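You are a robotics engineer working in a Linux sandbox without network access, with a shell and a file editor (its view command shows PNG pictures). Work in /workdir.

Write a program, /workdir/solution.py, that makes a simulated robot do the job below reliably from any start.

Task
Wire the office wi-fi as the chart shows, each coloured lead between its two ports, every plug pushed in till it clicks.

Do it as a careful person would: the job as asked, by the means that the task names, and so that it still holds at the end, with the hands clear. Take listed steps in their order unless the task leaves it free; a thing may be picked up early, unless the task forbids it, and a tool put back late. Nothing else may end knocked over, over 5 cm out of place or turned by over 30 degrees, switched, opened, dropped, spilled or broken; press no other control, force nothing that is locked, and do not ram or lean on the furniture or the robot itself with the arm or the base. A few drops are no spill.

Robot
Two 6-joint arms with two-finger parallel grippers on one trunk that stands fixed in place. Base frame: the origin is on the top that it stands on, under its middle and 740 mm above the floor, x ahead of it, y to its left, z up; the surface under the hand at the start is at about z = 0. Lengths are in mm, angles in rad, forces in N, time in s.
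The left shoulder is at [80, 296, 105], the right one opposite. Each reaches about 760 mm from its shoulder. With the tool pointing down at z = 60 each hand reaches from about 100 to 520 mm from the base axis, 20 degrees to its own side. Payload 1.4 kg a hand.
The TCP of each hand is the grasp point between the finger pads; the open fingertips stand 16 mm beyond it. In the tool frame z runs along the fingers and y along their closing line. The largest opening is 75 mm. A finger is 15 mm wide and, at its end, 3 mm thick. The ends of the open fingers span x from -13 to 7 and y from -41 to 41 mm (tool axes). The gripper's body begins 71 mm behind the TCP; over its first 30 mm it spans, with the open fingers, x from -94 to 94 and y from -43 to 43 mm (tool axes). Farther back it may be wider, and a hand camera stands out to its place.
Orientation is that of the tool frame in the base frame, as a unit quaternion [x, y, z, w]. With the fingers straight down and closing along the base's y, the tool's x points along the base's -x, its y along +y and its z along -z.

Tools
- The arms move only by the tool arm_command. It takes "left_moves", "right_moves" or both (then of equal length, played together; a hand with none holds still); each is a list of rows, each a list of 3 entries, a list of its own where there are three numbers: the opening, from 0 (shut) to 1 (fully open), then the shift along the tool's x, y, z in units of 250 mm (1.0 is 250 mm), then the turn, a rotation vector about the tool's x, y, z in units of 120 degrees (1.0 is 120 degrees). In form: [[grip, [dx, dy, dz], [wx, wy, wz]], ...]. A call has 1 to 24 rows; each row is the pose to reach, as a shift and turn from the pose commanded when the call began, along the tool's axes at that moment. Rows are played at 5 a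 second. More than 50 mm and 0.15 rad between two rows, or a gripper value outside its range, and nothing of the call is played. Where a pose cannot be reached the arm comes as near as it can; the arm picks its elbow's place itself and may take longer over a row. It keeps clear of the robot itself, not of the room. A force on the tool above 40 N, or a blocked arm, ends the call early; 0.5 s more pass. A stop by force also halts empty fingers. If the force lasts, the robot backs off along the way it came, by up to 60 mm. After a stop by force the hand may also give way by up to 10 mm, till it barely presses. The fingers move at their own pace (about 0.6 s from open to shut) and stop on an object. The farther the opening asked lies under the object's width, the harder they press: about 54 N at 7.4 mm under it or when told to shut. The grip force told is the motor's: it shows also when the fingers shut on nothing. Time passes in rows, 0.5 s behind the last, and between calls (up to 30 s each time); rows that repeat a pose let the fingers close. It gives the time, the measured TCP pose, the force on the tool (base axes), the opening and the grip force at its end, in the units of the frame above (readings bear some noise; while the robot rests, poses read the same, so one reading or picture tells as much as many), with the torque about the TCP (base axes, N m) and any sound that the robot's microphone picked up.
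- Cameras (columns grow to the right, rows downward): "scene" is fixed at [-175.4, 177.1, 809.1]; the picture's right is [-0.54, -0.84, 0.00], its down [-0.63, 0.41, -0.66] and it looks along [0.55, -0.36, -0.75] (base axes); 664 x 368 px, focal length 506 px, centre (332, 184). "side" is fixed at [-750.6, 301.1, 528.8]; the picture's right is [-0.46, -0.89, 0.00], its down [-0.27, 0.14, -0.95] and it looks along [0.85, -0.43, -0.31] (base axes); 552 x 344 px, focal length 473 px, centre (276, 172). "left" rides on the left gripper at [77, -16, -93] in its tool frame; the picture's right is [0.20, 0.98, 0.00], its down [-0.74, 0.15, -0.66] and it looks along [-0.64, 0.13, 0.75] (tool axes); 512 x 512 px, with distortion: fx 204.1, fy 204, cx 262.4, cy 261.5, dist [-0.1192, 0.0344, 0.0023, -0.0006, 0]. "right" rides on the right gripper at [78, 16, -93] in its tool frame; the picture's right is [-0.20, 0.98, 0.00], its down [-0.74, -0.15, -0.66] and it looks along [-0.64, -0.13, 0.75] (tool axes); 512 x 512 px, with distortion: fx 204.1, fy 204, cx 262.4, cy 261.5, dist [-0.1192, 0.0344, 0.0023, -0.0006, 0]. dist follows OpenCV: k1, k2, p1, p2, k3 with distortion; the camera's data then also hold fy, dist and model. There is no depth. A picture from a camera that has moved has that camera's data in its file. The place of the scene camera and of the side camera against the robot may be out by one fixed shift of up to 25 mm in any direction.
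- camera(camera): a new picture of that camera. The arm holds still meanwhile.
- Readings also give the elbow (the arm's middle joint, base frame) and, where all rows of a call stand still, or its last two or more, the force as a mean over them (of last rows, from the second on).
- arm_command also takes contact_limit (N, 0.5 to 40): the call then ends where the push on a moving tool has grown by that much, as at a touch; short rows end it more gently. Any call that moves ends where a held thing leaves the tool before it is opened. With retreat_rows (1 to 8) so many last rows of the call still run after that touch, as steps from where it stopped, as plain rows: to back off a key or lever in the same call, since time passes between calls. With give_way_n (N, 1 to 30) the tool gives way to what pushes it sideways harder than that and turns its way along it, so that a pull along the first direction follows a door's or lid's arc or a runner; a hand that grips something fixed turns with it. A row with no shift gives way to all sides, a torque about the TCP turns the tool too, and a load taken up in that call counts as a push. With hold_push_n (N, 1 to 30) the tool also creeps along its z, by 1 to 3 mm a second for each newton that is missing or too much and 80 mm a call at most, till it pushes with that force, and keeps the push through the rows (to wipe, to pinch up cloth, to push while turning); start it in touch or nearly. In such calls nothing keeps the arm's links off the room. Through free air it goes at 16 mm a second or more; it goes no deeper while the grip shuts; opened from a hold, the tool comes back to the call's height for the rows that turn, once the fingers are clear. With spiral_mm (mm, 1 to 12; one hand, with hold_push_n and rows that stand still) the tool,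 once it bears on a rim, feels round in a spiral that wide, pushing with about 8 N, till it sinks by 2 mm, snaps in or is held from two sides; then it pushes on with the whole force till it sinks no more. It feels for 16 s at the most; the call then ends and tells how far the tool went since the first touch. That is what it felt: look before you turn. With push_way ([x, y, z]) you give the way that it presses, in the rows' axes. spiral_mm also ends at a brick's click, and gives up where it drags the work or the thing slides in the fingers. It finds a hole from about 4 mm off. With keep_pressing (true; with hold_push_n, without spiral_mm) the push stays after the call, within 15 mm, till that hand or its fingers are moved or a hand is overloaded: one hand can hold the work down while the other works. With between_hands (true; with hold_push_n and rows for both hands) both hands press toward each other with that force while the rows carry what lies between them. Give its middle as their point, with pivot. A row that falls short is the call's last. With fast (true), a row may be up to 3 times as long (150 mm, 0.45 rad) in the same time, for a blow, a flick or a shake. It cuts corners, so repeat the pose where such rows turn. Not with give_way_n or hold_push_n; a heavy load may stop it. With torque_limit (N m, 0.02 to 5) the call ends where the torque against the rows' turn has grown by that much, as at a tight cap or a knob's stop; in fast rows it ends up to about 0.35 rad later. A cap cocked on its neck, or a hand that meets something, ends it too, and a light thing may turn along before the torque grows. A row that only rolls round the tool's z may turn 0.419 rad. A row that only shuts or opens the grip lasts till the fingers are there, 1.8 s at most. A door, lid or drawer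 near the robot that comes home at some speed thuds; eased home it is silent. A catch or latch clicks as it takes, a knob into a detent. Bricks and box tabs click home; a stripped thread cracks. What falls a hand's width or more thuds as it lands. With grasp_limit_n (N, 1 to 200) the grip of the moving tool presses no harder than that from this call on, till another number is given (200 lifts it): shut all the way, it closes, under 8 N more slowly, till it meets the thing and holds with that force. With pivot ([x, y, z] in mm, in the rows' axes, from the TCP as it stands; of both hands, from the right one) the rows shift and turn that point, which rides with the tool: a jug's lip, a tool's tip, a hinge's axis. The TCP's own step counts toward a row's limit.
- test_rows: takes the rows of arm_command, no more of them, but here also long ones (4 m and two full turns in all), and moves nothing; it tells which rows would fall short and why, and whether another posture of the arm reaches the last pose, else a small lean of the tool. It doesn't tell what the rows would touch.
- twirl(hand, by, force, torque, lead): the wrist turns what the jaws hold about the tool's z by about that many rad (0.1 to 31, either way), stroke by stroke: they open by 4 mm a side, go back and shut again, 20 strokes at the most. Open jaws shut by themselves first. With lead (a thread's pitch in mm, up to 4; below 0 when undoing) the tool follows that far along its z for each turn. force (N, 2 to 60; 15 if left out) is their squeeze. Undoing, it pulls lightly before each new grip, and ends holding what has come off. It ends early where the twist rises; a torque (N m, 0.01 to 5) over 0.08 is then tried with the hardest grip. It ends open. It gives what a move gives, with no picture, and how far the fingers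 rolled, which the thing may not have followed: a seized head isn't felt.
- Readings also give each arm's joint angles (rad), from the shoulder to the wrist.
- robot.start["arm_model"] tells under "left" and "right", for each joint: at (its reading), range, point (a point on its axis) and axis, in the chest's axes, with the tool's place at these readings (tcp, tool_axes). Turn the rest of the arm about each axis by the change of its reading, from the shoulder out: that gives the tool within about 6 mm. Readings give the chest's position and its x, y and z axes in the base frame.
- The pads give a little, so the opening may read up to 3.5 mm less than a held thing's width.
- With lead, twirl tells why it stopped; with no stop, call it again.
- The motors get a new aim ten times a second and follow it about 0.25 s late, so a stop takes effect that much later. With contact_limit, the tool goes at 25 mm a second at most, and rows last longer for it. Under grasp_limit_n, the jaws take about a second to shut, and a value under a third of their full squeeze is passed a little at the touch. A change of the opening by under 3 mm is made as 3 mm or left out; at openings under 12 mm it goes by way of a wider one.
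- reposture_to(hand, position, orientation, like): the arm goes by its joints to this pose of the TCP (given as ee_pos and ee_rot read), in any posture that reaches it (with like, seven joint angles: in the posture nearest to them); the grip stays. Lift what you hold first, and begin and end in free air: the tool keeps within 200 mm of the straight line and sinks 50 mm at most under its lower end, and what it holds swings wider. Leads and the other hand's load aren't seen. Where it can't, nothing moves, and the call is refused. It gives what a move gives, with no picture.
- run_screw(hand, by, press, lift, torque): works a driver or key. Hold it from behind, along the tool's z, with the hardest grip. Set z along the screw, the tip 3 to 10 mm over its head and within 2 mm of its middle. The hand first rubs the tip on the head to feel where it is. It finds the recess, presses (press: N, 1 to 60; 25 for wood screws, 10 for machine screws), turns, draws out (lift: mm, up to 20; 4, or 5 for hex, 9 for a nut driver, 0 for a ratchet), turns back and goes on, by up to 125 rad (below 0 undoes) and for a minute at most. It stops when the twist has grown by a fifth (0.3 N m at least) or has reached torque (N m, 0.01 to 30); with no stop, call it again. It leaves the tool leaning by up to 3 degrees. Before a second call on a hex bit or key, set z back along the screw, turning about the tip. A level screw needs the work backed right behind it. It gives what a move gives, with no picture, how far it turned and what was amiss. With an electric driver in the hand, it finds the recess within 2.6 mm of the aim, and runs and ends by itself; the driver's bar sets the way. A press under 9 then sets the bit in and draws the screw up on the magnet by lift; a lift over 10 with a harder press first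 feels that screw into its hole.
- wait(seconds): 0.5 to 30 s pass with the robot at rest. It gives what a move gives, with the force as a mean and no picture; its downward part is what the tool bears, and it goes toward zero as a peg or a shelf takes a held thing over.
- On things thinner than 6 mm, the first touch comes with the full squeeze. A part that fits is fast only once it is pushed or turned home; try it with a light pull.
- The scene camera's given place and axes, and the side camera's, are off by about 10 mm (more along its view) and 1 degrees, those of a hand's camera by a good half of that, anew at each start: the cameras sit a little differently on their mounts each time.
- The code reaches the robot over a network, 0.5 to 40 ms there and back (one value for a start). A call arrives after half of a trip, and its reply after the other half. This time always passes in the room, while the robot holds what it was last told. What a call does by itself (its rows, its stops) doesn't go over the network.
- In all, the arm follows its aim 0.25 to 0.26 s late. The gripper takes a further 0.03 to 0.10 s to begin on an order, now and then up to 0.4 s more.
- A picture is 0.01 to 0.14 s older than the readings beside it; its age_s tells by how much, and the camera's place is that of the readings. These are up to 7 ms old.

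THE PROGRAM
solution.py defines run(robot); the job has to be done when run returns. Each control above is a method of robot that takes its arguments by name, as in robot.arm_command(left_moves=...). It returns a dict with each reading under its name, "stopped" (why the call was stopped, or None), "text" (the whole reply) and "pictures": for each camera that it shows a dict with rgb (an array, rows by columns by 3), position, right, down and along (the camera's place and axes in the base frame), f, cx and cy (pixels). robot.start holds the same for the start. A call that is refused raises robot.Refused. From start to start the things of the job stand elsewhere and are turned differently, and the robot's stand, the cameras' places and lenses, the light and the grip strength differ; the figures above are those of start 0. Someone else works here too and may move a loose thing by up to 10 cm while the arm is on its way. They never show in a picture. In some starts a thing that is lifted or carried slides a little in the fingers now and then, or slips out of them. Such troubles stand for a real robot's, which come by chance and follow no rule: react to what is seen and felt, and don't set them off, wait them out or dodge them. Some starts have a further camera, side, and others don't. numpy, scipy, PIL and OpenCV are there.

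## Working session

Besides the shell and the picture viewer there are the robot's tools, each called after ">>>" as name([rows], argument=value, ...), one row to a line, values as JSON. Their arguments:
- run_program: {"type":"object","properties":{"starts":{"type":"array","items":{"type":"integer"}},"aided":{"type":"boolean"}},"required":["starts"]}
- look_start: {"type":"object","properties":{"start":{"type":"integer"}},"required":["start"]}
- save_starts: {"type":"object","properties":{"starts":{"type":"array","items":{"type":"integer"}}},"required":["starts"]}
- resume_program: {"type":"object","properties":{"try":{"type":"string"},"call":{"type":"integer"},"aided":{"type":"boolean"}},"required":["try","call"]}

Start 0 reads:
clock: 0.0
left_ee_pos: [300.3, 242.4, 293.4]
left_ee_rot: [0.0, 0.969, -0.063, 0.238]
left_force: [-0.3, 0.1, -0.8]
left_torque: [-0.02, -0.04, -0.01]
left_width: 75.0
left_finger_force: 0.1
left_joint angles: [0.176, -0.171, 0.0, 1.297, 1.52, 1.531, 0.185]
left_elbow: [34.9, 304.0, 364.9]
right_ee_pos: [397.6, -296.8, 119.0]
right_ee_rot: [0.0, 1.0, 0.001, -0.017]
right_force: [-0.3, -0.3, -0.2]
right_torque: [-0.04, -0.01, 0.01]
right_width: 75.0
right_finger_force: 0.0
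right_joint angles: [0.007, 0.464, 0.0, 1.281, 1.431, 1.567, 0.007]
right_elbow: [198.1, -299.2, 341.1]
chest position: [-0.0, -0.1, 104.9]
chest axes: [[1.0, 0.0, 0.0], [0.0, 1.0, 0.0], [0.0, 0.0, 1.0]]
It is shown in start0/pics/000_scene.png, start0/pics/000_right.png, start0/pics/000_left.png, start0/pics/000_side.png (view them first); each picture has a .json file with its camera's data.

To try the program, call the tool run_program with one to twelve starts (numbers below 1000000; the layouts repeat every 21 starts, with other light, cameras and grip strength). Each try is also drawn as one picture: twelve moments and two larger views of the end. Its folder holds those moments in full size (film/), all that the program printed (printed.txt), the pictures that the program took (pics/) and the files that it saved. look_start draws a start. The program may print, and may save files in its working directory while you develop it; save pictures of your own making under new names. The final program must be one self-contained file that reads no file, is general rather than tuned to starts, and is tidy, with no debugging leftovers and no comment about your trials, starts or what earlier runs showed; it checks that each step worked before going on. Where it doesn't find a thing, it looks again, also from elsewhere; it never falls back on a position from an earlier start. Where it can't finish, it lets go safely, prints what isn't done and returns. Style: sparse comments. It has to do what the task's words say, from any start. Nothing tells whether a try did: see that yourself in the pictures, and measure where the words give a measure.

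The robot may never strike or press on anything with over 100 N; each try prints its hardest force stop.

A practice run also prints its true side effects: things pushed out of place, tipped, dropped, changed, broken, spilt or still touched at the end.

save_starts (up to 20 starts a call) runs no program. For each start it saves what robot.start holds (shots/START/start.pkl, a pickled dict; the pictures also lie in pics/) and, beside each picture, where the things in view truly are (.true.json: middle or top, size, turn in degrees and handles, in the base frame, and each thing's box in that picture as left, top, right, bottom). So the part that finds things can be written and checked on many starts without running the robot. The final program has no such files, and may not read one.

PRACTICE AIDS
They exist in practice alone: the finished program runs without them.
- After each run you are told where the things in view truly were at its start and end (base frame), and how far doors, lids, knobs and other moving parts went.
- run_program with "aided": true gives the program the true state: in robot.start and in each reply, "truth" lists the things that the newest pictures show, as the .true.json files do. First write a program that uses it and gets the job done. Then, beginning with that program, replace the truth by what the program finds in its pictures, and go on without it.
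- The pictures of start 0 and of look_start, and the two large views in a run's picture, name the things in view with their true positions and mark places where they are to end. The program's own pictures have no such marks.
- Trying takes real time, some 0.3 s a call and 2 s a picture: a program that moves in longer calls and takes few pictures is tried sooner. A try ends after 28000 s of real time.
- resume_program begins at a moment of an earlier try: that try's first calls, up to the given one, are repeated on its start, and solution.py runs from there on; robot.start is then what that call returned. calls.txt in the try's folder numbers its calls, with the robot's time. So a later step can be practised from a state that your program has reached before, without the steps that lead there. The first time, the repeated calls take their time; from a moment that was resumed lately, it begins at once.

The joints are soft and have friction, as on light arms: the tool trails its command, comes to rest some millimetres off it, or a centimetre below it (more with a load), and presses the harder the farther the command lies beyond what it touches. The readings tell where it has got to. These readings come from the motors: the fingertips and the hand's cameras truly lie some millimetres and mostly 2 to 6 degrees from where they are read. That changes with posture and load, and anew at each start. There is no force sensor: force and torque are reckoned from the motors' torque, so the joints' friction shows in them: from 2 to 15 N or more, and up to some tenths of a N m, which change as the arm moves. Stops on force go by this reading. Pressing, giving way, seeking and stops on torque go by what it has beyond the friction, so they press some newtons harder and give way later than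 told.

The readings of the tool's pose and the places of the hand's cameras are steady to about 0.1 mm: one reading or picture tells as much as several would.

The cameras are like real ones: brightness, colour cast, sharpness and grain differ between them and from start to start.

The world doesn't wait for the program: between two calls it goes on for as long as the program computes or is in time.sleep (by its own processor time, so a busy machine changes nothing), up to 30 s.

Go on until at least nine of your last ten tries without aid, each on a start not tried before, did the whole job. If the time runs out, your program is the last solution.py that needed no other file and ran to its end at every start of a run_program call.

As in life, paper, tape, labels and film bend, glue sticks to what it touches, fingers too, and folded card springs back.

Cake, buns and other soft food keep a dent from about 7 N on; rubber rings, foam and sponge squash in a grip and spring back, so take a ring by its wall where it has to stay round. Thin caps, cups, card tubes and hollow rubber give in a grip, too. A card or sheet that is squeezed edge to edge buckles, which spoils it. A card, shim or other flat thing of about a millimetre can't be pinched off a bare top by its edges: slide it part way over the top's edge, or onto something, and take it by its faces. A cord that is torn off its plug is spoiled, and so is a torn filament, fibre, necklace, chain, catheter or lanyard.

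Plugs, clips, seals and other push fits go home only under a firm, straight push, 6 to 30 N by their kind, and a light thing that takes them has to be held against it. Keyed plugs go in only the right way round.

```bash
cd /workdir; ls -laR . | head -60; cat start0/pics/*.json; nproc; free -g; python3 -V; pip list 2>/dev/null
```

```text
.:
total 16
drwxr-xr-x  4 agent agent 4096 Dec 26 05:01 .
drwxr-xr-x 22 root  root  4096 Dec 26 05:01 ..
drwxr-xr-x  2 agent agent 4096 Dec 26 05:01 pics
drwxr-xr-x  3 agent agent 4096 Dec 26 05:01 start0

./pics:
total 8
drwxr-xr-x 2 agent agent 4096 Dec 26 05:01 .
drwxr-xr-x 4 agent agent 4096 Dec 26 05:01 ..

./start0:
total 12
drwxr-xr-x 3 agent agent 4096 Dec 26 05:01 .
drwxr-xr-x 4 agent agent 4096 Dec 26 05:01 ..
drwxr-xr-x 2 agent agent 4096 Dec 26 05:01 pics

./start0/pics:
total 1392
drwxr-xr-x 2 agent agent   4096 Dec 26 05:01 .
drwxr-xr-x 3 agent agent   4096 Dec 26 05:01 ..
-rw-r--r-- 1 agent agent    274 Jan  1  1970 000_left.json
-rw-r--r-- 1 agent agent 306923 Jan  1  1970 000_left.png
-rw-r--r-- 1 agent agent    277 Jan  1  1970 000_right.json
-rw-r--r-- 1 agent agent 390455 Jan  1  1970 000_right.png
-rw-r--r-- 1 agent agent    195 Jan  1  1970 000_scene.json
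-rw-r--r-- 1 agent agent 405228 Jan  1  1970 000_scene.png
-rw-r--r-- 1 agent agent    195 Jan  1  1970 000_side.json
-rw-r--r-- 1 agent agent 291865 Jan  1  1970 000_side.png
{"position": [187.4, 235.0, 342.5], "right": [-0.1506, 0.9653, -0.2133], "down": [0.3558, 0.2542, 0.8993], "along": [0.9224, 0.0595, -0.3817], "f": 204.1, "cx": 262.4, "cy": 261.5, "fy": 204.0, "dist": [-0.1192, 0.0344, 0.0023, -0.0006, 0], "model": "radial", "age_s": 0.09}{"position": [323.4, -281.2, 214.1], "right": [0.2012, 0.9796, -0.0045], "down": [0.7611, -0.1534, 0.6303], "along": [0.6168, -0.1302, -0.7764], "f": 204.1, "cx": 262.4, "cy": 261.5, "fy": 204.0, "dist": [-0.1192, 0.0344, 0.0023, -0.0006, 0], "model": "radial", "age_s": 0.084}{"position": [-175.4, 177.1, 809.1], "right": [-0.542, -0.8404, 0.0], "down": [-0.6342, 0.409, -0.6561], "along": [0.5514, -0.3556, -0.7547], "f": 505.5, "cx": 332.0, "cy": 184.0, "age_s": 0.093}{"position": [-750.6, 301.1, 528.8], "right": [-0.4556, -0.8902, 0.0], "down": [-0.2724, 0.1394, -0.952], "along": [0.8475, -0.4337, -0.306], "f": 472.6, "cx": 276.0, "cy": 172.0, "age_s": 0.092}2
               total        used        free      shared  buff/cache   available
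Mem:               3           0           3           0           0           3
Swap:              0           0           0
Python 3.13.15
```

View /workdir/start0/pics/000_scene.png

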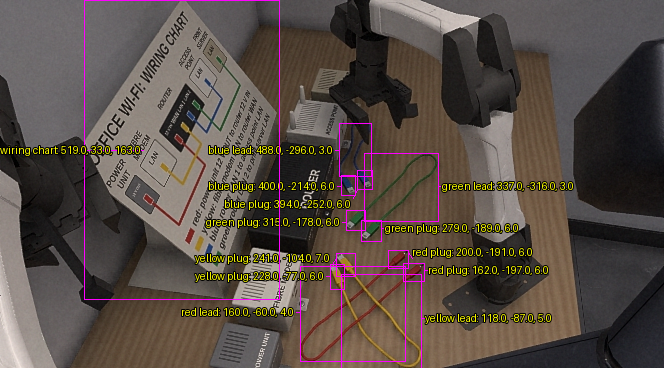

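View /workdir/start0/pics/000_right.png

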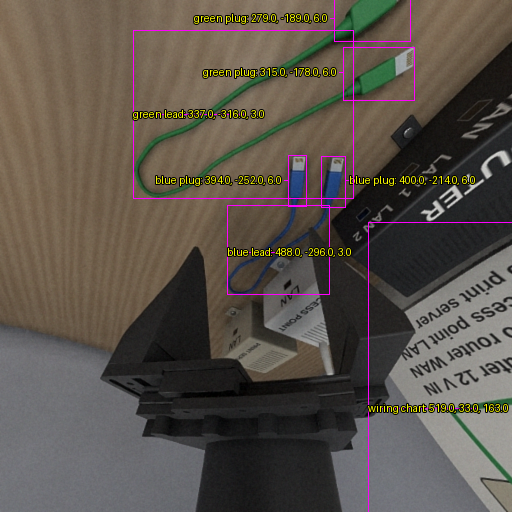

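View /workdir/start0/pics/000_left.png

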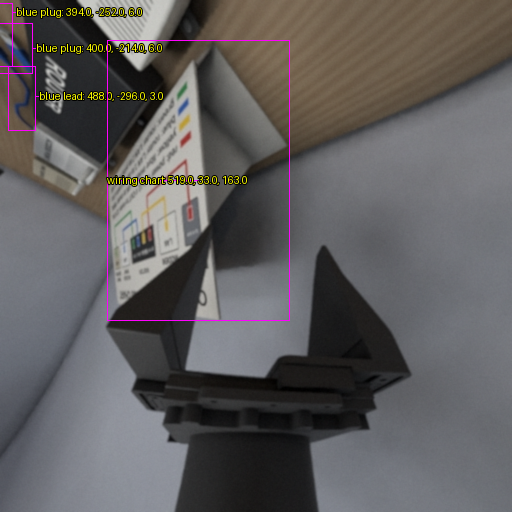

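View /workdir/start0/pics/000_side.png

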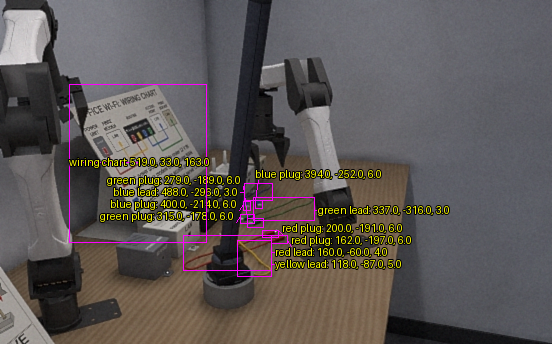

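>>> save_starts(starts=[0,1,2,3,4,5,6,7,8,9,10,11,12,13,14,15,16,17,18,19])

```text
shots/0: start.pkl, pics/000_scene.true.json, pics/000_right.true.json, pics/000_left.true.json, pics/000_side.true.json
shots/1: start.pkl, pics/000_scene.true.json, pics/000_right.true.json, pics/000_left.true.json, pics/000_side.true.json
shots/2: start.pkl, pics/000_scene.true.json, pics/000_right.true.json, pics/000_left.true.json, pics/000_side.true.json
shots/3: start.pkl, pics/000_scene.true.json, pics/000_right.true.json, pics/000_left.true.json, pics/000_side.true.json
shots/4: start.pkl, pics/000_scene.true.json, pics/000_right.true.json, pics/000_left.true.json, pics/000_side.true.json
shots/5: start.pkl, pics/000_scene.true.json, pics/000_right.true.json, pics/000_left.true.json, pics/000_side.true.json
shots/6: start.pkl, pics/000_scene.true.json, pics/000_right.true.json, pics/000_left.true.json, pics/000_side.true.json
shots/7: start.pkl, pics/000_scene.true.json, pics/000_right.true.json, pics/000_left.true.json, pics/000_side.true.json
shots/8: start.pkl, pics/000_scene.true.json, pics/000_right.true.json, pics/000_left.true.json, pics/000_side.true.json
shots/9: start.pkl, pics/000_scene.true.json, pics/000_right.true.json, pics/000_left.true.json, pics/000_side.true.json
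shots/10: start.pkl, pics/000_scene.true.json, pics/000_right.true.json, pics/000_left.true.json, pics/000_side.true.json
shots/11: start.pkl, pics/000_scene.true.json, pics/000_right.true.json, pics/000_left.true.json, pics/000_side.true.json
shots/12: start.pkl, pics/000_scene.true.json, pics/000_right.true.json, pics/000_left.true.json, pics/000_side.true.json
shots/13: start.pkl, pics/000_scene.true.json, pics/000_right.true.json, pics/000_left.true.json, pics/000_side.true.json
shots/14: start.pkl, pics/000_scene.true.json, pics/000_right.true.json, pics/000_left.true.json, pics/000_side.true.json
shots/15: start.pkl, pics/000_scene.true.json, pics/000_right.true.json, pics/000_left.true.json, pics/000_side.true.json
shots/16: start.pkl, pics/000_scene.true.json, pics/000_right.true.json, pics/000_left.true.json, pics/000_side.true.json
shots/17: start.pkl, pics/000_scene.true.json, pics/000_right.true.json, pics/000_left.true.json, pics/000_side.true.json
shots/18: start.pkl, pics/000_scene.true.json, pics/000_right.true.json, pics/000_left.true.json, pics/000_side.true.json
shots/19: start.pkl, pics/000_scene.true.json, pics/000_right.true.json, pics/000_left.true.json, pics/000_side.true.json
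```

```bash
cd /workdir; ls shots/0 shots/0/pics; cat shots/0/pics/000_scene.true.json; echo; python3 -c "
import pickle
d=pickle.load(open('shots/0/start.pkl','rb'))
for k,v in d.items():
    if k=='pictures':
        for c,p in v.items(): print(c,{a:(b if a!='rgb' else b.shape) for a,b in p.items()})
    else: print(k,':',v)
"; python3 -c "
import numpy,scipy,cv2,PIL
print(numpy.__version__,scipy.__version__,cv2.__version__,PIL.__version__)"; python3 -c "import matplotlib" ; which gcc g++ cc; ls $(python3 -c "import numpy,os;print(os.path.dirname(os.path.dirname(numpy.__file__)))")
```

```text
shots/0:
pics
start.pkl

shots/0/pics:
000_left.json
000_left.png
000_left.true.json
000_right.json
000_right.png
000_right.true.json
000_scene.json
000_scene.png
000_scene.true.json
000_side.json
000_side.png
000_side.true.json
{"time_s": 0.0, "things": [{"name": "red lead", "centre": [160.0, -60.0, 4.0], "corners": [[127.0, 39.0, 3.0], [160.0, -176.0, 6.0], [196.0, -170.0, 6.0], [153.0, 43.0, 2.0]], "top_z": 7.0, "box": [300, 266, 405, 361]}, {"name": "red plug", "centre": [162.0, -197.0, 6.0], "size": [12.0, 12.0, 48.0], "yaw": -173.0, "tilt": 90, "foot_top_z": [0.0, 12.0], "box": [403, 263, 424, 281]}, {"name": "red plug", "centre": [200.0, -191.0, 6.0], "size": [12.0, 12.0, 48.0], "yaw": -170.0, "tilt": 90, "foot_top_z": [0.0, 12.0], "box": [388, 250, 408, 268]}, {"name": "yellow lead", "centre": [118.0, -87.0, 5.0], "corners": [[39.0, -79.0, 2.0], [38.0, -109.0, 2.0], [218.0, -104.0, 8.0], [206.0, -72.0, 7.0]], "top_z": 8.0, "box": [341, 274, 421, 368]}, {"name": "yellow plug", "centre": [241.0, -104.0, 7.0], "size": [14.0, 12.0, 51.0], "yaw": -91.0, "tilt": 87, "foot_top_z": [-1.0, 14.0], "box": [336, 253, 355, 276]}, {"name": "yellow plug", "centre": [228.0, -77.0, 6.0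], "size": [14.0, 12.0, 51.0], "yaw": -104.0, "tilt": 88, "foot_top_z": [0.0, 13.0], "box": [330, 264, 344, 289]}, {"name": "blue lead", "centre": [488.0, -296.0, 3.0], "corners": [[423.0, -219.0, 6.0], [417.0, -256.0, 6.0], [536.0, -363.0, 2.0], [551.0, -346.0, 2.0]], "top_z": 6.0, "box": [339, 123, 371, 176]}, {"name": "blue plug", "centre": [394.0, -252.0, 6.0], "size": [14.0, 12.0, 51.0], "yaw": 80.0, "tilt": 90, "foot_top_z": [0.0, 12.0], "box": [357, 170, 372, 189]}, {"name": "blue plug", "centre": [400.0, -214.0, 6.0], "size": [14.0, 12.0, 51.0], "yaw": 80.0, "tilt": 90, "foot_top_z": [0.0, 12.0], "box": [341, 175, 355, 195]}, {"name": "green lead", "centre": [337.0, -316.0, 3.0], "corners": [[286.0, -212.0, 6.0], [349.0, -412.0, 2.0], [379.0, -407.0, 2.0], [322.0, -201.0, 6.0]], "top_z": 6.0, "box": [364, 153, 438, 221]}, {"name": "green plug", "centre": [279.0, -189.0, 6.0], "size": [14.0, 12.0, 51.0], "yaw": 17.0, "tilt": 90, "foot_top_z": [0.0, 12.0], "box": [361, 220, 381, 241]}, {"name": "green plug", "centre": [315.0, -178.0, 6.0], "size": [14.0, 12.0, 51.0], "yaw": 17.0, "tilt": 90, "foot_top_z": [0.0, 12.0], "box": [346, 210, 365, 230]}, {"name": "wiring chart", "centre": [519.0, 33.0, 163.0], "size": [420.0, 183.0, 325.0], "yaw": -42.0, "tilt": 0, "foot_top_z": [0.0, 325.0], "box": [84, 0, 279, 299]}]}
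stopped : None
text : clock: 0.0
left_ee_pos: [300.3, 242.4, 293.4]
left_ee_rot: [0.0, 0.969, -0.063, 0.238]
left_force: [-0.3, 0.1, -0.8]
left_torque: [-0.02, -0.04, -0.01]
left_width: 75.0
left_finger_force: 0.1
left_joint angles: [0.176, -0.171, 0.0, 1.297, 1.52, 1.531, 0.185]
left_elbow: [34.9, 304.0, 364.9]
right_ee_pos: [397.6, -296.8, 119.0]
right_ee_rot: [0.0, 1.0, 0.001, -0.017]
right_force: [-0.3, -0.3, -0.2]
right_torque: [-0.04, -0.01, 0.01]
right_width: 75.0
right_finger_force: 0.0
right_joint angles: [0.007, 0.464, 0.0, 1.281, 1.431, 1.567, 0.007]
right_elbow: [198.1, -299.2, 341.1]
chest position: [-0.0, -0.1, 104.9]
chest axes: [[1.0, 0.0, 0.0], [0.0, 1.0, 0.0], [0.0, 0.0, 1.0]]
clock : 0.0
left_ee_pos : [300.3, 242.4, 293.4]
left_ee_rot : [0.0, 0.969, -0.063, 0.238]
left_force : [-0.3, 0.1, -0.8]
left_torque : [-0.02, -0.04, -0.01]
left_width : 75.0
left_finger_force : 0.1
left_joint angles : [0.176, -0.171, 0.0, 1.297, 1.52, 1.531, 0.185]
left_elbow : [34.9, 304.0, 364.9]
right_ee_pos : [397.6, -296.8, 119.0]
right_ee_rot : [0.0, 1.0, 0.001, -0.017]
right_force : [-0.3, -0.3, -0.2]
right_torque : [-0.04, -0.01, 0.01]
right_width : 75.0
right_finger_force : 0.0
right_joint angles : [0.007, 0.464, 0.0, 1.281, 1.431, 1.567, 0.007]
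right_elbow : [198.1, -299.2, 341.1]
chest position : [-0.0, -0.1, 104.9]
chest axes : [[1.0, 0.0, 0.0], [0.0, 1.0, 0.0], [0.0, 0.0, 1.0]]
scene {'position': array([-175.4,  177.1,  809.1]), 'right': array([-0.542 , -0.8404,  0.    ]), 'down': array([-0.6342,  0.409 , -0.6561]), 'along': array([ 0.5514, -0.3556, -0.7547]), 'f': 505.5, 'cx': 332.0, 'cy': 184.0, 'age_s': 0.093, 'rgb': (368, 664, 3)}
right {'position': array([ 323.4, -281.2,  214.1]), 'right': array([ 0.2012,  0.9796, -0.0045]), 'down': array([ 0.7611, -0.1534,  0.6303]), 'along': array([ 0.6168, -0.1302, -0.7764]), 'f': 204.1, 'cx': 262.4, 'cy': 261.5, 'fy': 204.0, 'dist': array([-0.1192,  0.0344,  0.0023, -0.0006,  0.    ]), 'model': 'radial', 'age_s': 0.084, 'rgb': (512, 512, 3)}
left {'position': array([187.4, 235. , 342.5]), 'right': array([-0.1506,  0.9653, -0.2133]), 'down': array([0.3558, 0.2542, 0.8993]), 'along': array([ 0.9224,  0.0595, -0.3817]), 'f': 204.1, 'cx': 262.4, 'cy': 261.5, 'fy': 204.0, 'dist': array([-0.1192,  0.0344,  0.0023, -0.0006,  0.    ]), 'model': 'radial', 'age_s': 0.09, 'rgb': (512, 512, 3)}
side {'position': array([-750.6,  301.1,  528.8]), 'right': array([-0.4556, -0.8902,  0.    ]), 'down': array([-0.2724,  0.1394, -0.952 ]), 'along': array([ 0.8475, -0.4337, -0.306 ]), 'f': 472.6, 'cx': 276.0, 'cy': 172.0, 'age_s': 0.092, 'rgb': (344, 552, 3)}
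arm_model : {'left': {'at': [0.17558, -0.17087, 0.0, 1.29608, 1.52001, 1.53065, 0.18466], 'range': [[-2.58309, 3.01942], [-1.53589, 2.05949], [0.0, 0.0], [0.03491, 3.05433], [-1.53589, 1.53589], [0.03491, 3.10669], [-2.05949, 2.05949]], 'point': [[60.0, 300.0, -40.9], [79.7, 296.5, 0.0], [79.7, 296.5, 0.0], [35.5, 304.3, 260.2], [227.7, 270.2, 419.9], [296.6, 258.0, 373.7], [278.7, 259.8, 323.8]], 'axis': [[0.0, 0.0, -1.0], [0.1746, 0.9846, 0.0], [0.0, 0.0, 0.0], [0.1746, 0.9846, 0.0], [0.1746, 0.9846, 0.0], [0.8658, -0.1535, 0.4763], [-0.4616, 0.1226, 0.8786]], 'slides': [False, False, False, False, False, False, False], 'tcp': [300.2, 242.4, 188.4], 'tool_axes': [[-0.8866, -0.029, -0.4617], [0.0311, 0.992, -0.1221], [0.4616, -0.1226, -0.8786]]}, 'right': {'at': [0.00733, 0.46426, 0.0, 1.28177, 1.43047, 1.568, 0.00698], 'range': [[-2.58309, 3.01942], [-1.53589, 2.05949], [0.0, 0.0], [0.03491, 3.05433], [-1.53589, 1.53589], [0.03491, 3.10669], [-2.05949, 2.05949]], 'point': [[60.0, -300.0, -40.9], [80.0, -299.8, 0.0], [80.0, -299.8, 0.0], [198.2, -299.0, 236.1], [449.9, -297.1, 252.5], [486.8, -296.9, 177.1], [446.1, -297.1, 143.2]], 'axis': [[0.0, 0.0, 1.0], [-0.0073, 1.0, 0.0], [0.0, 0.0, 0.0], [-0.0073, 1.0, 0.0], [-0.0073, 1.0, 0.0], [-0.9994, -0.0073, 0.0348], [-0.0348, 0.0025, -0.9994]], 'slides': [False, False, False, False, False, False, False], 'tcp': [397.6, -296.8, 13.8], 'tool_axes': [[-0.9994, -0.0003, 0.0348], [-0.0002, 1.0, 0.0026], [-0.0348, 0.0025, -0.9994]]}}
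2.3.5 1.16.1 4.12.0 12.3.0
OpenGL
PIL
__pycache__
absl
absl_py-2.2.2.dist-info
etils
etils-1.12.0.dist-info
fsspec
fsspec-2024.12.0.dist-info
glfw
glfw-2.10.0.dist-info
importlib_resources
importlib_resources-6.4.4.dist-info
mujoco
mujoco-3.10.0.dist-info
mujoco.libs
numpy
numpy-2.3.5.dist-info
numpy.libs
pillow-12.3.0.dist-info
pillow.libs
pyopengl-3.1.10.dist-info
scipy
scipy-1.16.1.dist-info
scipy.libs
typing_extensions-4.15.0.dist-info
typing_extensions.py
zipp
zipp-3.21.0.dist-infoTraceback (most recent call last):
  File "<string>", line 1, in <module>
    import matplotlib
ModuleNotFoundError: No module named 'matplotlib'
which: no gcc in (/usr/local/sbin:/usr/local/bin:/usr/sbin:/usr/bin:/sbin:/bin)
which: no g++ in (/usr/local/sbin:/usr/local/bin:/usr/sbin:/usr/bin:/sbin:/bin)
which: no cc in (/usr/local/sbin:/usr/local/bin:/usr/sbin:/usr/bin:/sbin:/bin)
```

>>> save_starts(starts=[20,21,22,23,24,25,26,27,28,29,30,31,32,33,34,35,36,37,38,39])

```text
shots/20: start.pkl, pics/000_scene.true.json, pics/000_right.true.json, pics/000_left.true.json, pics/000_side.true.json
shots/21: start.pkl, pics/000_scene.true.json, pics/000_right.true.json, pics/000_left.true.json, pics/000_side.true.json
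shots/22: start.pkl, pics/000_scene.true.json, pics/000_right.true.json, pics/000_left.true.json, pics/000_side.true.json
shots/23: start.pkl, pics/000_scene.true.json, pics/000_right.true.json, pics/000_left.true.json, pics/000_side.true.json
shots/24: start.pkl, pics/000_scene.true.json, pics/000_right.true.json, pics/000_left.true.json, pics/000_side.true.json
shots/25: start.pkl, pics/000_scene.true.json, pics/000_right.true.json, pics/000_left.true.json, pics/000_side.true.json
shots/26: start.pkl, pics/000_scene.true.json, pics/000_right.true.json, pics/000_left.true.json, pics/000_side.true.json
shots/27: start.pkl, pics/000_scene.true.json, pics/000_right.true.json, pics/000_left.true.json, pics/000_side.true.json
shots/28: start.pkl, pics/000_scene.true.json, pics/000_right.true.json, pics/000_left.true.json, pics/000_side.true.json
shots/29: start.pkl, pics/000_scene.true.json, pics/000_right.true.json, pics/000_left.true.json, pics/000_side.true.json
shots/30: start.pkl, pics/000_scene.true.json, pics/000_right.true.json, pics/000_left.true.json, pics/000_side.true.json
shots/31: start.pkl, pics/000_scene.true.json, pics/000_right.true.json, pics/000_left.true.json, pics/000_side.true.json
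shots/32: start.pkl, pics/000_scene.true.json, pics/000_right.true.json, pics/000_left.true.json, pics/000_side.true.json
shots/33: start.pkl, pics/000_scene.true.json, pics/000_right.true.json, pics/000_left.true.json, pics/000_side.true.json
shots/34: start.pkl, pics/000_scene.true.json, pics/000_right.true.json, pics/000_left.true.json, pics/000_side.true.json
shots/35: start.pkl, pics/000_scene.true.json, pics/000_right.true.json, pics/000_left.true.json, pics/000_side.true.json
shots/36: start.pkl, pics/000_scene.true.json, pics/000_right.true.json, pics/000_left.true.json, pics/000_side.true.json
shots/37: start.pkl, pics/000_scene.true.json, pics/000_right.true.json, pics/000_left.true.json, pics/000_side.true.json
shots/38: start.pkl, pics/000_scene.true.json, pics/000_right.true.json, pics/000_left.true.json, pics/000_side.true.json
shots/39: start.pkl, pics/000_scene.true.json, pics/000_right.true.json, pics/000_left.true.json, pics/000_side.true.json
```

```bash
cd /workdir; mkdir -p view tools; cat > tools/mont.py <<'E'
import sys,cv2,numpy as np
def mont(files,out,cols,scale=1.0,labels=None):
    ims=[cv2.imread(f) if isinstance(f,str) else f for f in files]
    ims=[cv2.resize(i,None,fx=scale,fy=scale,interpolation=cv2.INTER_CUBIC if scale>1 else cv2.INTER_AREA) for i in ims]
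    h=max(i.shape[0] for i in ims);w=max(i.shape[1] for i in ims)
    rows=(len(ims)+cols-1)//cols
    M=np.zeros((rows*h,cols*w,3),np.uint8)
    for k,i in enumerate(ims):
        if labels: cv2.putText(i,str(labels[k]),(4,16),0,0.55,(0,255,255),2)
        M[k//cols*h:k//cols*h+i.shape[0],k%cols*w:k%cols*w+i.shape[1]]=i
    cv2.imwrite(out,M)
if __name__=='__main__':
    mont(sys.argv[4:],sys.argv[1],int(sys.argv[2]),float(sys.argv[3]),[f.split('/')[-1][:-4] for f in sys.argv[4:]])
E
python3 -c "
import sys;sys.path.insert(0,'tools')
from mont import *
for j in range(3):
    r=range(j*9,min(j*9+9,27))
    mont([f'shots/{i}/pics/000_scene.png' for i in r],f'view/m{j}.png',3,1,list(r))
import pickle
for i in range(40):
    d=pickle.load(open(f'shots/{i}/start.pkl','rb'))
    print(i,{c:(p['rgb'].shape[:2],p['f']) for c,p in d['pictures'].items()},d['pictures']['scene']['position'],d['left_ee_pos'],d['right_ee_pos'])
"
```

```text
0 {'scene': ((368, 664), 505.5), 'right': ((512, 512), 204.1), 'left': ((512, 512), 204.1), 'side': ((344, 552), 472.6)} [-175.4  177.1  809.1] [300.3, 242.4, 293.4] [397.6, -296.8, 119.0]
1 {'scene': ((368, 664), 505.5), 'right': ((512, 512), 204.1), 'left': ((512, 512), 204.1), 'side': ((344, 552), 472.6)} [-440.3  -78.1  621.4] [300.2, 242.4, 293.6] [397.5, -296.3, 118.5]
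2 {'scene': ((368, 664), 505.5), 'right': ((512, 512), 204.1), 'left': ((512, 512), 204.1), 'side': ((344, 552), 472.6)} [-392.7   73.1  630.6] [300.0, 242.8, 293.6] [397.4, -296.2, 117.7]
3 {'scene': ((368, 664), 505.5), 'right': ((512, 512), 204.1), 'left': ((512, 512), 204.1), 'side': ((344, 552), 472.6)} [-378.5  -59.   709.7] [300.1, 242.6, 293.3] [397.8, -296.5, 117.2]
4 {'scene': ((368, 664), 486.9), 'right': ((512, 512), 204.1), 'left': ((512, 512), 204.1), 'side': ((344, 552), 472.6)} [ 16.5 237.  885.2] [299.9, 242.4, 293.1] [398.0, -296.5, 117.6]
5 {'scene': ((368, 664), 505.5), 'right': ((512, 512), 204.1), 'left': ((512, 512), 204.1), 'side': ((344, 552), 472.6)} [-397.4 -188.   704.3] [300.8, 242.3, 294.0] [397.6, -296.8, 118.0]
6 {'scene': ((368, 664), 505.5), 'right': ((512, 512), 204.1), 'left': ((512, 512), 204.1), 'side': ((344, 552), 472.6)} [-137.5  122.8  866.4] [300.5, 242.4, 293.9] [395.0, -296.5, 121.4]
7 {'scene': ((368, 664), 505.5), 'right': ((512, 512), 204.1), 'left': ((512, 512), 204.1), 'side': ((344, 552), 347.3)} [-523.6   16.4  323.5] [300.2, 242.6, 293.1] [397.4, -296.4, 117.5]
8 {'scene': ((368, 664), 505.5), 'right': ((512, 512), 204.1), 'left': ((512, 512), 204.1), 'side': ((344, 552), 459.2)} [-496.4   65.1  387. ] [300.7, 242.9, 293.9] [397.9, -297.1, 118.2]
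9 {'scene': ((368, 664), 505.5), 'right': ((512, 512), 204.1), 'left': ((512, 512), 204.1), 'side': ((344, 552), 472.6)} [-530.8 -136.2  397.6] [298.7, 242.6, 126.2] [396.8, -296.6, 118.7]
10 {'scene': ((368, 664), 505.5), 'right': ((512, 512), 204.1), 'left': ((512, 512), 204.1), 'side': ((344, 552), 472.6)} [-505.    67.5  351.8] [300.2, 243.0, 293.6] [398.6, -296.5, 126.6]
11 {'scene': ((368, 664), 505.5), 'right': ((512, 512), 204.1), 'left': ((512, 512), 204.1), 'side': ((344, 552), 472.6)} [-482.9  -71.5  514.6] [297.6, 243.4, 139.6] [397.7, -296.9, 117.9]
12 {'scene': ((368, 664), 505.5), 'right': ((512, 512), 204.1), 'left': ((512, 512), 204.1), 'side': ((344, 552), 472.6)} [-165.7    3.1  861.4] [299.1, 243.1, 123.0] [397.6, -296.5, 116.4]
13 {'scene': ((368, 664), 505.5), 'right': ((512, 512), 204.1), 'left': ((512, 512), 204.1), 'side': ((344, 552), 472.6)} [-404.3 -128.2  689. ] [300.1, 242.4, 293.1] [397.5, -296.6, 118.6]
14 {'scene': ((368, 664), 505.5), 'right': ((512, 512), 204.1), 'left': ((512, 512), 204.1), 'side': ((344, 552), 472.6)} [-412.3  264.3  334. ] [299.9, 242.4, 293.3] [397.8, -296.4, 116.3]
15 {'scene': ((368, 664), 505.5), 'right': ((512, 512), 204.1), 'left': ((512, 512), 204.1), 'side': ((344, 552), 472.6)} [-159.2   -6.7  902.8] [301.5, 243.8, 291.1] [397.9, -296.6, 118.3]
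16 {'scene': ((368, 664), 505.5), 'right': ((512, 512), 204.1), 'left': ((512, 512), 204.1), 'side': ((344, 552), 472.6)} [-386.1 -146.7  710. ] [298.4, 243.4, 127.0] [397.2, -296.4, 118.7]
17 {'scene': ((368, 664), 455.5), 'right': ((512, 512), 204.1), 'left': ((512, 512), 204.1), 'side': ((344, 552), 472.6)} [-445.7 -147.2  630.7] [300.3, 242.9, 293.1] [397.0, -297.0, 118.8]
18 {'scene': ((368, 664), 505.5), 'right': ((512, 512), 204.1), 'left': ((512, 512), 204.1), 'side': ((344, 552), 472.6)} [-495.7   56.5  376.6] [298.0, 243.2, 129.8] [398.0, -296.4, 118.3]
19 {'scene': ((368, 664), 505.5), 'right': ((512, 512), 204.1), 'left': ((512, 512), 204.1), 'side': ((344, 552), 472.6)} [-457.4  157.4  389.5] [305.9, 297.3, 178.6] [397.7, -296.7, 121.6]
20 {'scene': ((368, 664), 505.5), 'right': ((512, 512), 204.1), 'left': ((512, 512), 204.1), 'side': ((344, 552), 472.6)} [-431.1   -1.1  608.6] [299.5, 242.8, 292.4] [398.5, -296.6, 117.0]
21 {'scene': ((368, 664), 505.5), 'right': ((512, 512), 204.1), 'left': ((512, 512), 204.1), 'side': ((344, 552), 358.1)} [-511.7   50.5  340. ] [299.8, 242.6, 293.6] [397.1, -296.7, 118.8]
22 {'scene': ((368, 664), 505.5), 'right': ((512, 512), 204.1), 'left': ((512, 512), 204.1), 'side': ((344, 552), 472.6)} [-434.2  207.2  384.2] [300.3, 242.4, 293.6] [397.8, -296.4, 118.7]
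23 {'scene': ((368, 664), 505.5), 'right': ((512, 512), 204.1), 'left': ((512, 512), 204.1), 'side': ((344, 552), 458.4)} [-37.2 297.  816.5] [300.2, 242.8, 293.4] [397.5, -296.3, 118.0]
24 {'scene': ((368, 664), 505.5), 'right': ((512, 512), 204.1), 'left': ((512, 512), 204.1), 'side': ((344, 552), 472.6)} [-5.187e+02  2.000e-01  3.723e+02] [300.1, 242.8, 293.0] [398.2, -296.7, 117.0]
25 {'scene': ((368, 664), 505.5), 'right': ((512, 512), 204.1), 'left': ((512, 512), 204.1), 'side': ((344, 552), 472.6)} [-143.6  642.6 1499.3] [299.8, 242.5, 292.9] [397.7, -296.4, 117.5]
26 {'scene': ((368, 664), 505.5), 'right': ((512, 512), 204.1), 'left': ((512, 512), 204.1), 'side': ((344, 552), 472.6)} [-357.9  145.   630.9] [301.0, 242.5, 294.1] [397.8, -296.7, 118.2]
27 {'scene': ((368, 664), 505.5), 'right': ((512, 512), 204.1), 'left': ((512, 512), 204.1), 'side': ((344, 552), 472.6)} [-400.8  262.8  380.4] [300.4, 242.4, 293.9] [395.0, -296.6, 121.5]
28 {'scene': ((368, 664), 505.5), 'right': ((512, 512), 204.1), 'left': ((512, 512), 204.1), 'side': ((344, 552), 472.6)} [-366.7  218.6  542.2] [300.1, 242.5, 293.0] [397.9, -296.7, 117.4]
29 {'scene': ((368, 664), 505.5), 'right': ((512, 512), 204.1), 'left': ((512, 512), 204.1), 'side': ((344, 552), 472.6)} [-278.1 -144.4  836.1] [300.5, 243.0, 293.6] [397.7, -297.3, 118.0]
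30 {'scene': ((368, 664), 505.5), 'right': ((512, 512), 204.1), 'left': ((512, 512), 204.1), 'side': ((344, 552), 465.0)} [-534.  -139.7  385.2] [298.8, 242.8, 126.1] [396.7, -296.7, 118.8]
31 {'scene': ((368, 664), 505.5), 'right': ((512, 512), 204.1), 'left': ((512, 512), 204.1), 'side': ((344, 552), 472.6)} [-437.2  198.4  397.3] [300.0, 242.9, 293.4] [398.8, -297.0, 126.5]
32 {'scene': ((368, 664), 505.5), 'right': ((512, 512), 204.1), 'left': ((512, 512), 204.1), 'side': ((344, 552), 457.3)} [-469.3   48.1  471.4] [297.5, 243.3, 139.5] [397.7, -296.6, 118.0]
33 {'scene': ((368, 664), 505.5), 'right': ((512, 512), 204.1), 'left': ((512, 512), 204.1), 'side': ((344, 552), 472.6)} [-404.1  150.6  467.1] [299.0, 243.0, 123.2] [397.8, -296.5, 116.3]
34 {'scene': ((368, 664), 505.5), 'right': ((512, 512), 204.1), 'left': ((512, 512), 204.1), 'side': ((344, 552), 472.6)} [-298.6  149.1  706.4] [300.1, 242.5, 293.2] [397.6, -296.8, 118.6]
35 {'scene': ((368, 664), 505.5), 'right': ((512, 512), 204.1), 'left': ((512, 512), 204.1), 'side': ((344, 552), 472.6)} [-489.3   15.6  469.6] [299.7, 242.4, 293.5] [398.1, -296.4, 116.2]
36 {'scene': ((368, 664), 505.5), 'right': ((512, 512), 204.1), 'left': ((512, 512), 204.1), 'side': ((344, 552), 472.6)} [-363.5 -198.4  751.2] [300.0, 242.7, 292.6] [398.1, -296.5, 118.3]
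37 {'scene': ((368, 664), 505.5), 'right': ((512, 512), 204.1), 'left': ((512, 512), 204.1), 'side': ((344, 552), 472.6)} [-403.5 -185.6  688.6] [298.4, 243.4, 127.0] [397.4, -296.4, 118.8]
38 {'scene': ((368, 664), 505.5), 'right': ((512, 512), 204.1), 'left': ((512, 512), 204.1), 'side': ((344, 552), 472.6)} [-507.3   47.8  373.9] [299.6, 242.9, 292.7] [397.2, -297.1, 118.6]
39 {'scene': ((368, 664), 505.5), 'right': ((512, 512), 204.1), 'left': ((512, 512), 204.1), 'side': ((344, 552), 472.6)} [-426.6   -6.3  604.7] [298.0, 243.2, 129.8] [397.8, -296.5, 118.4]
```

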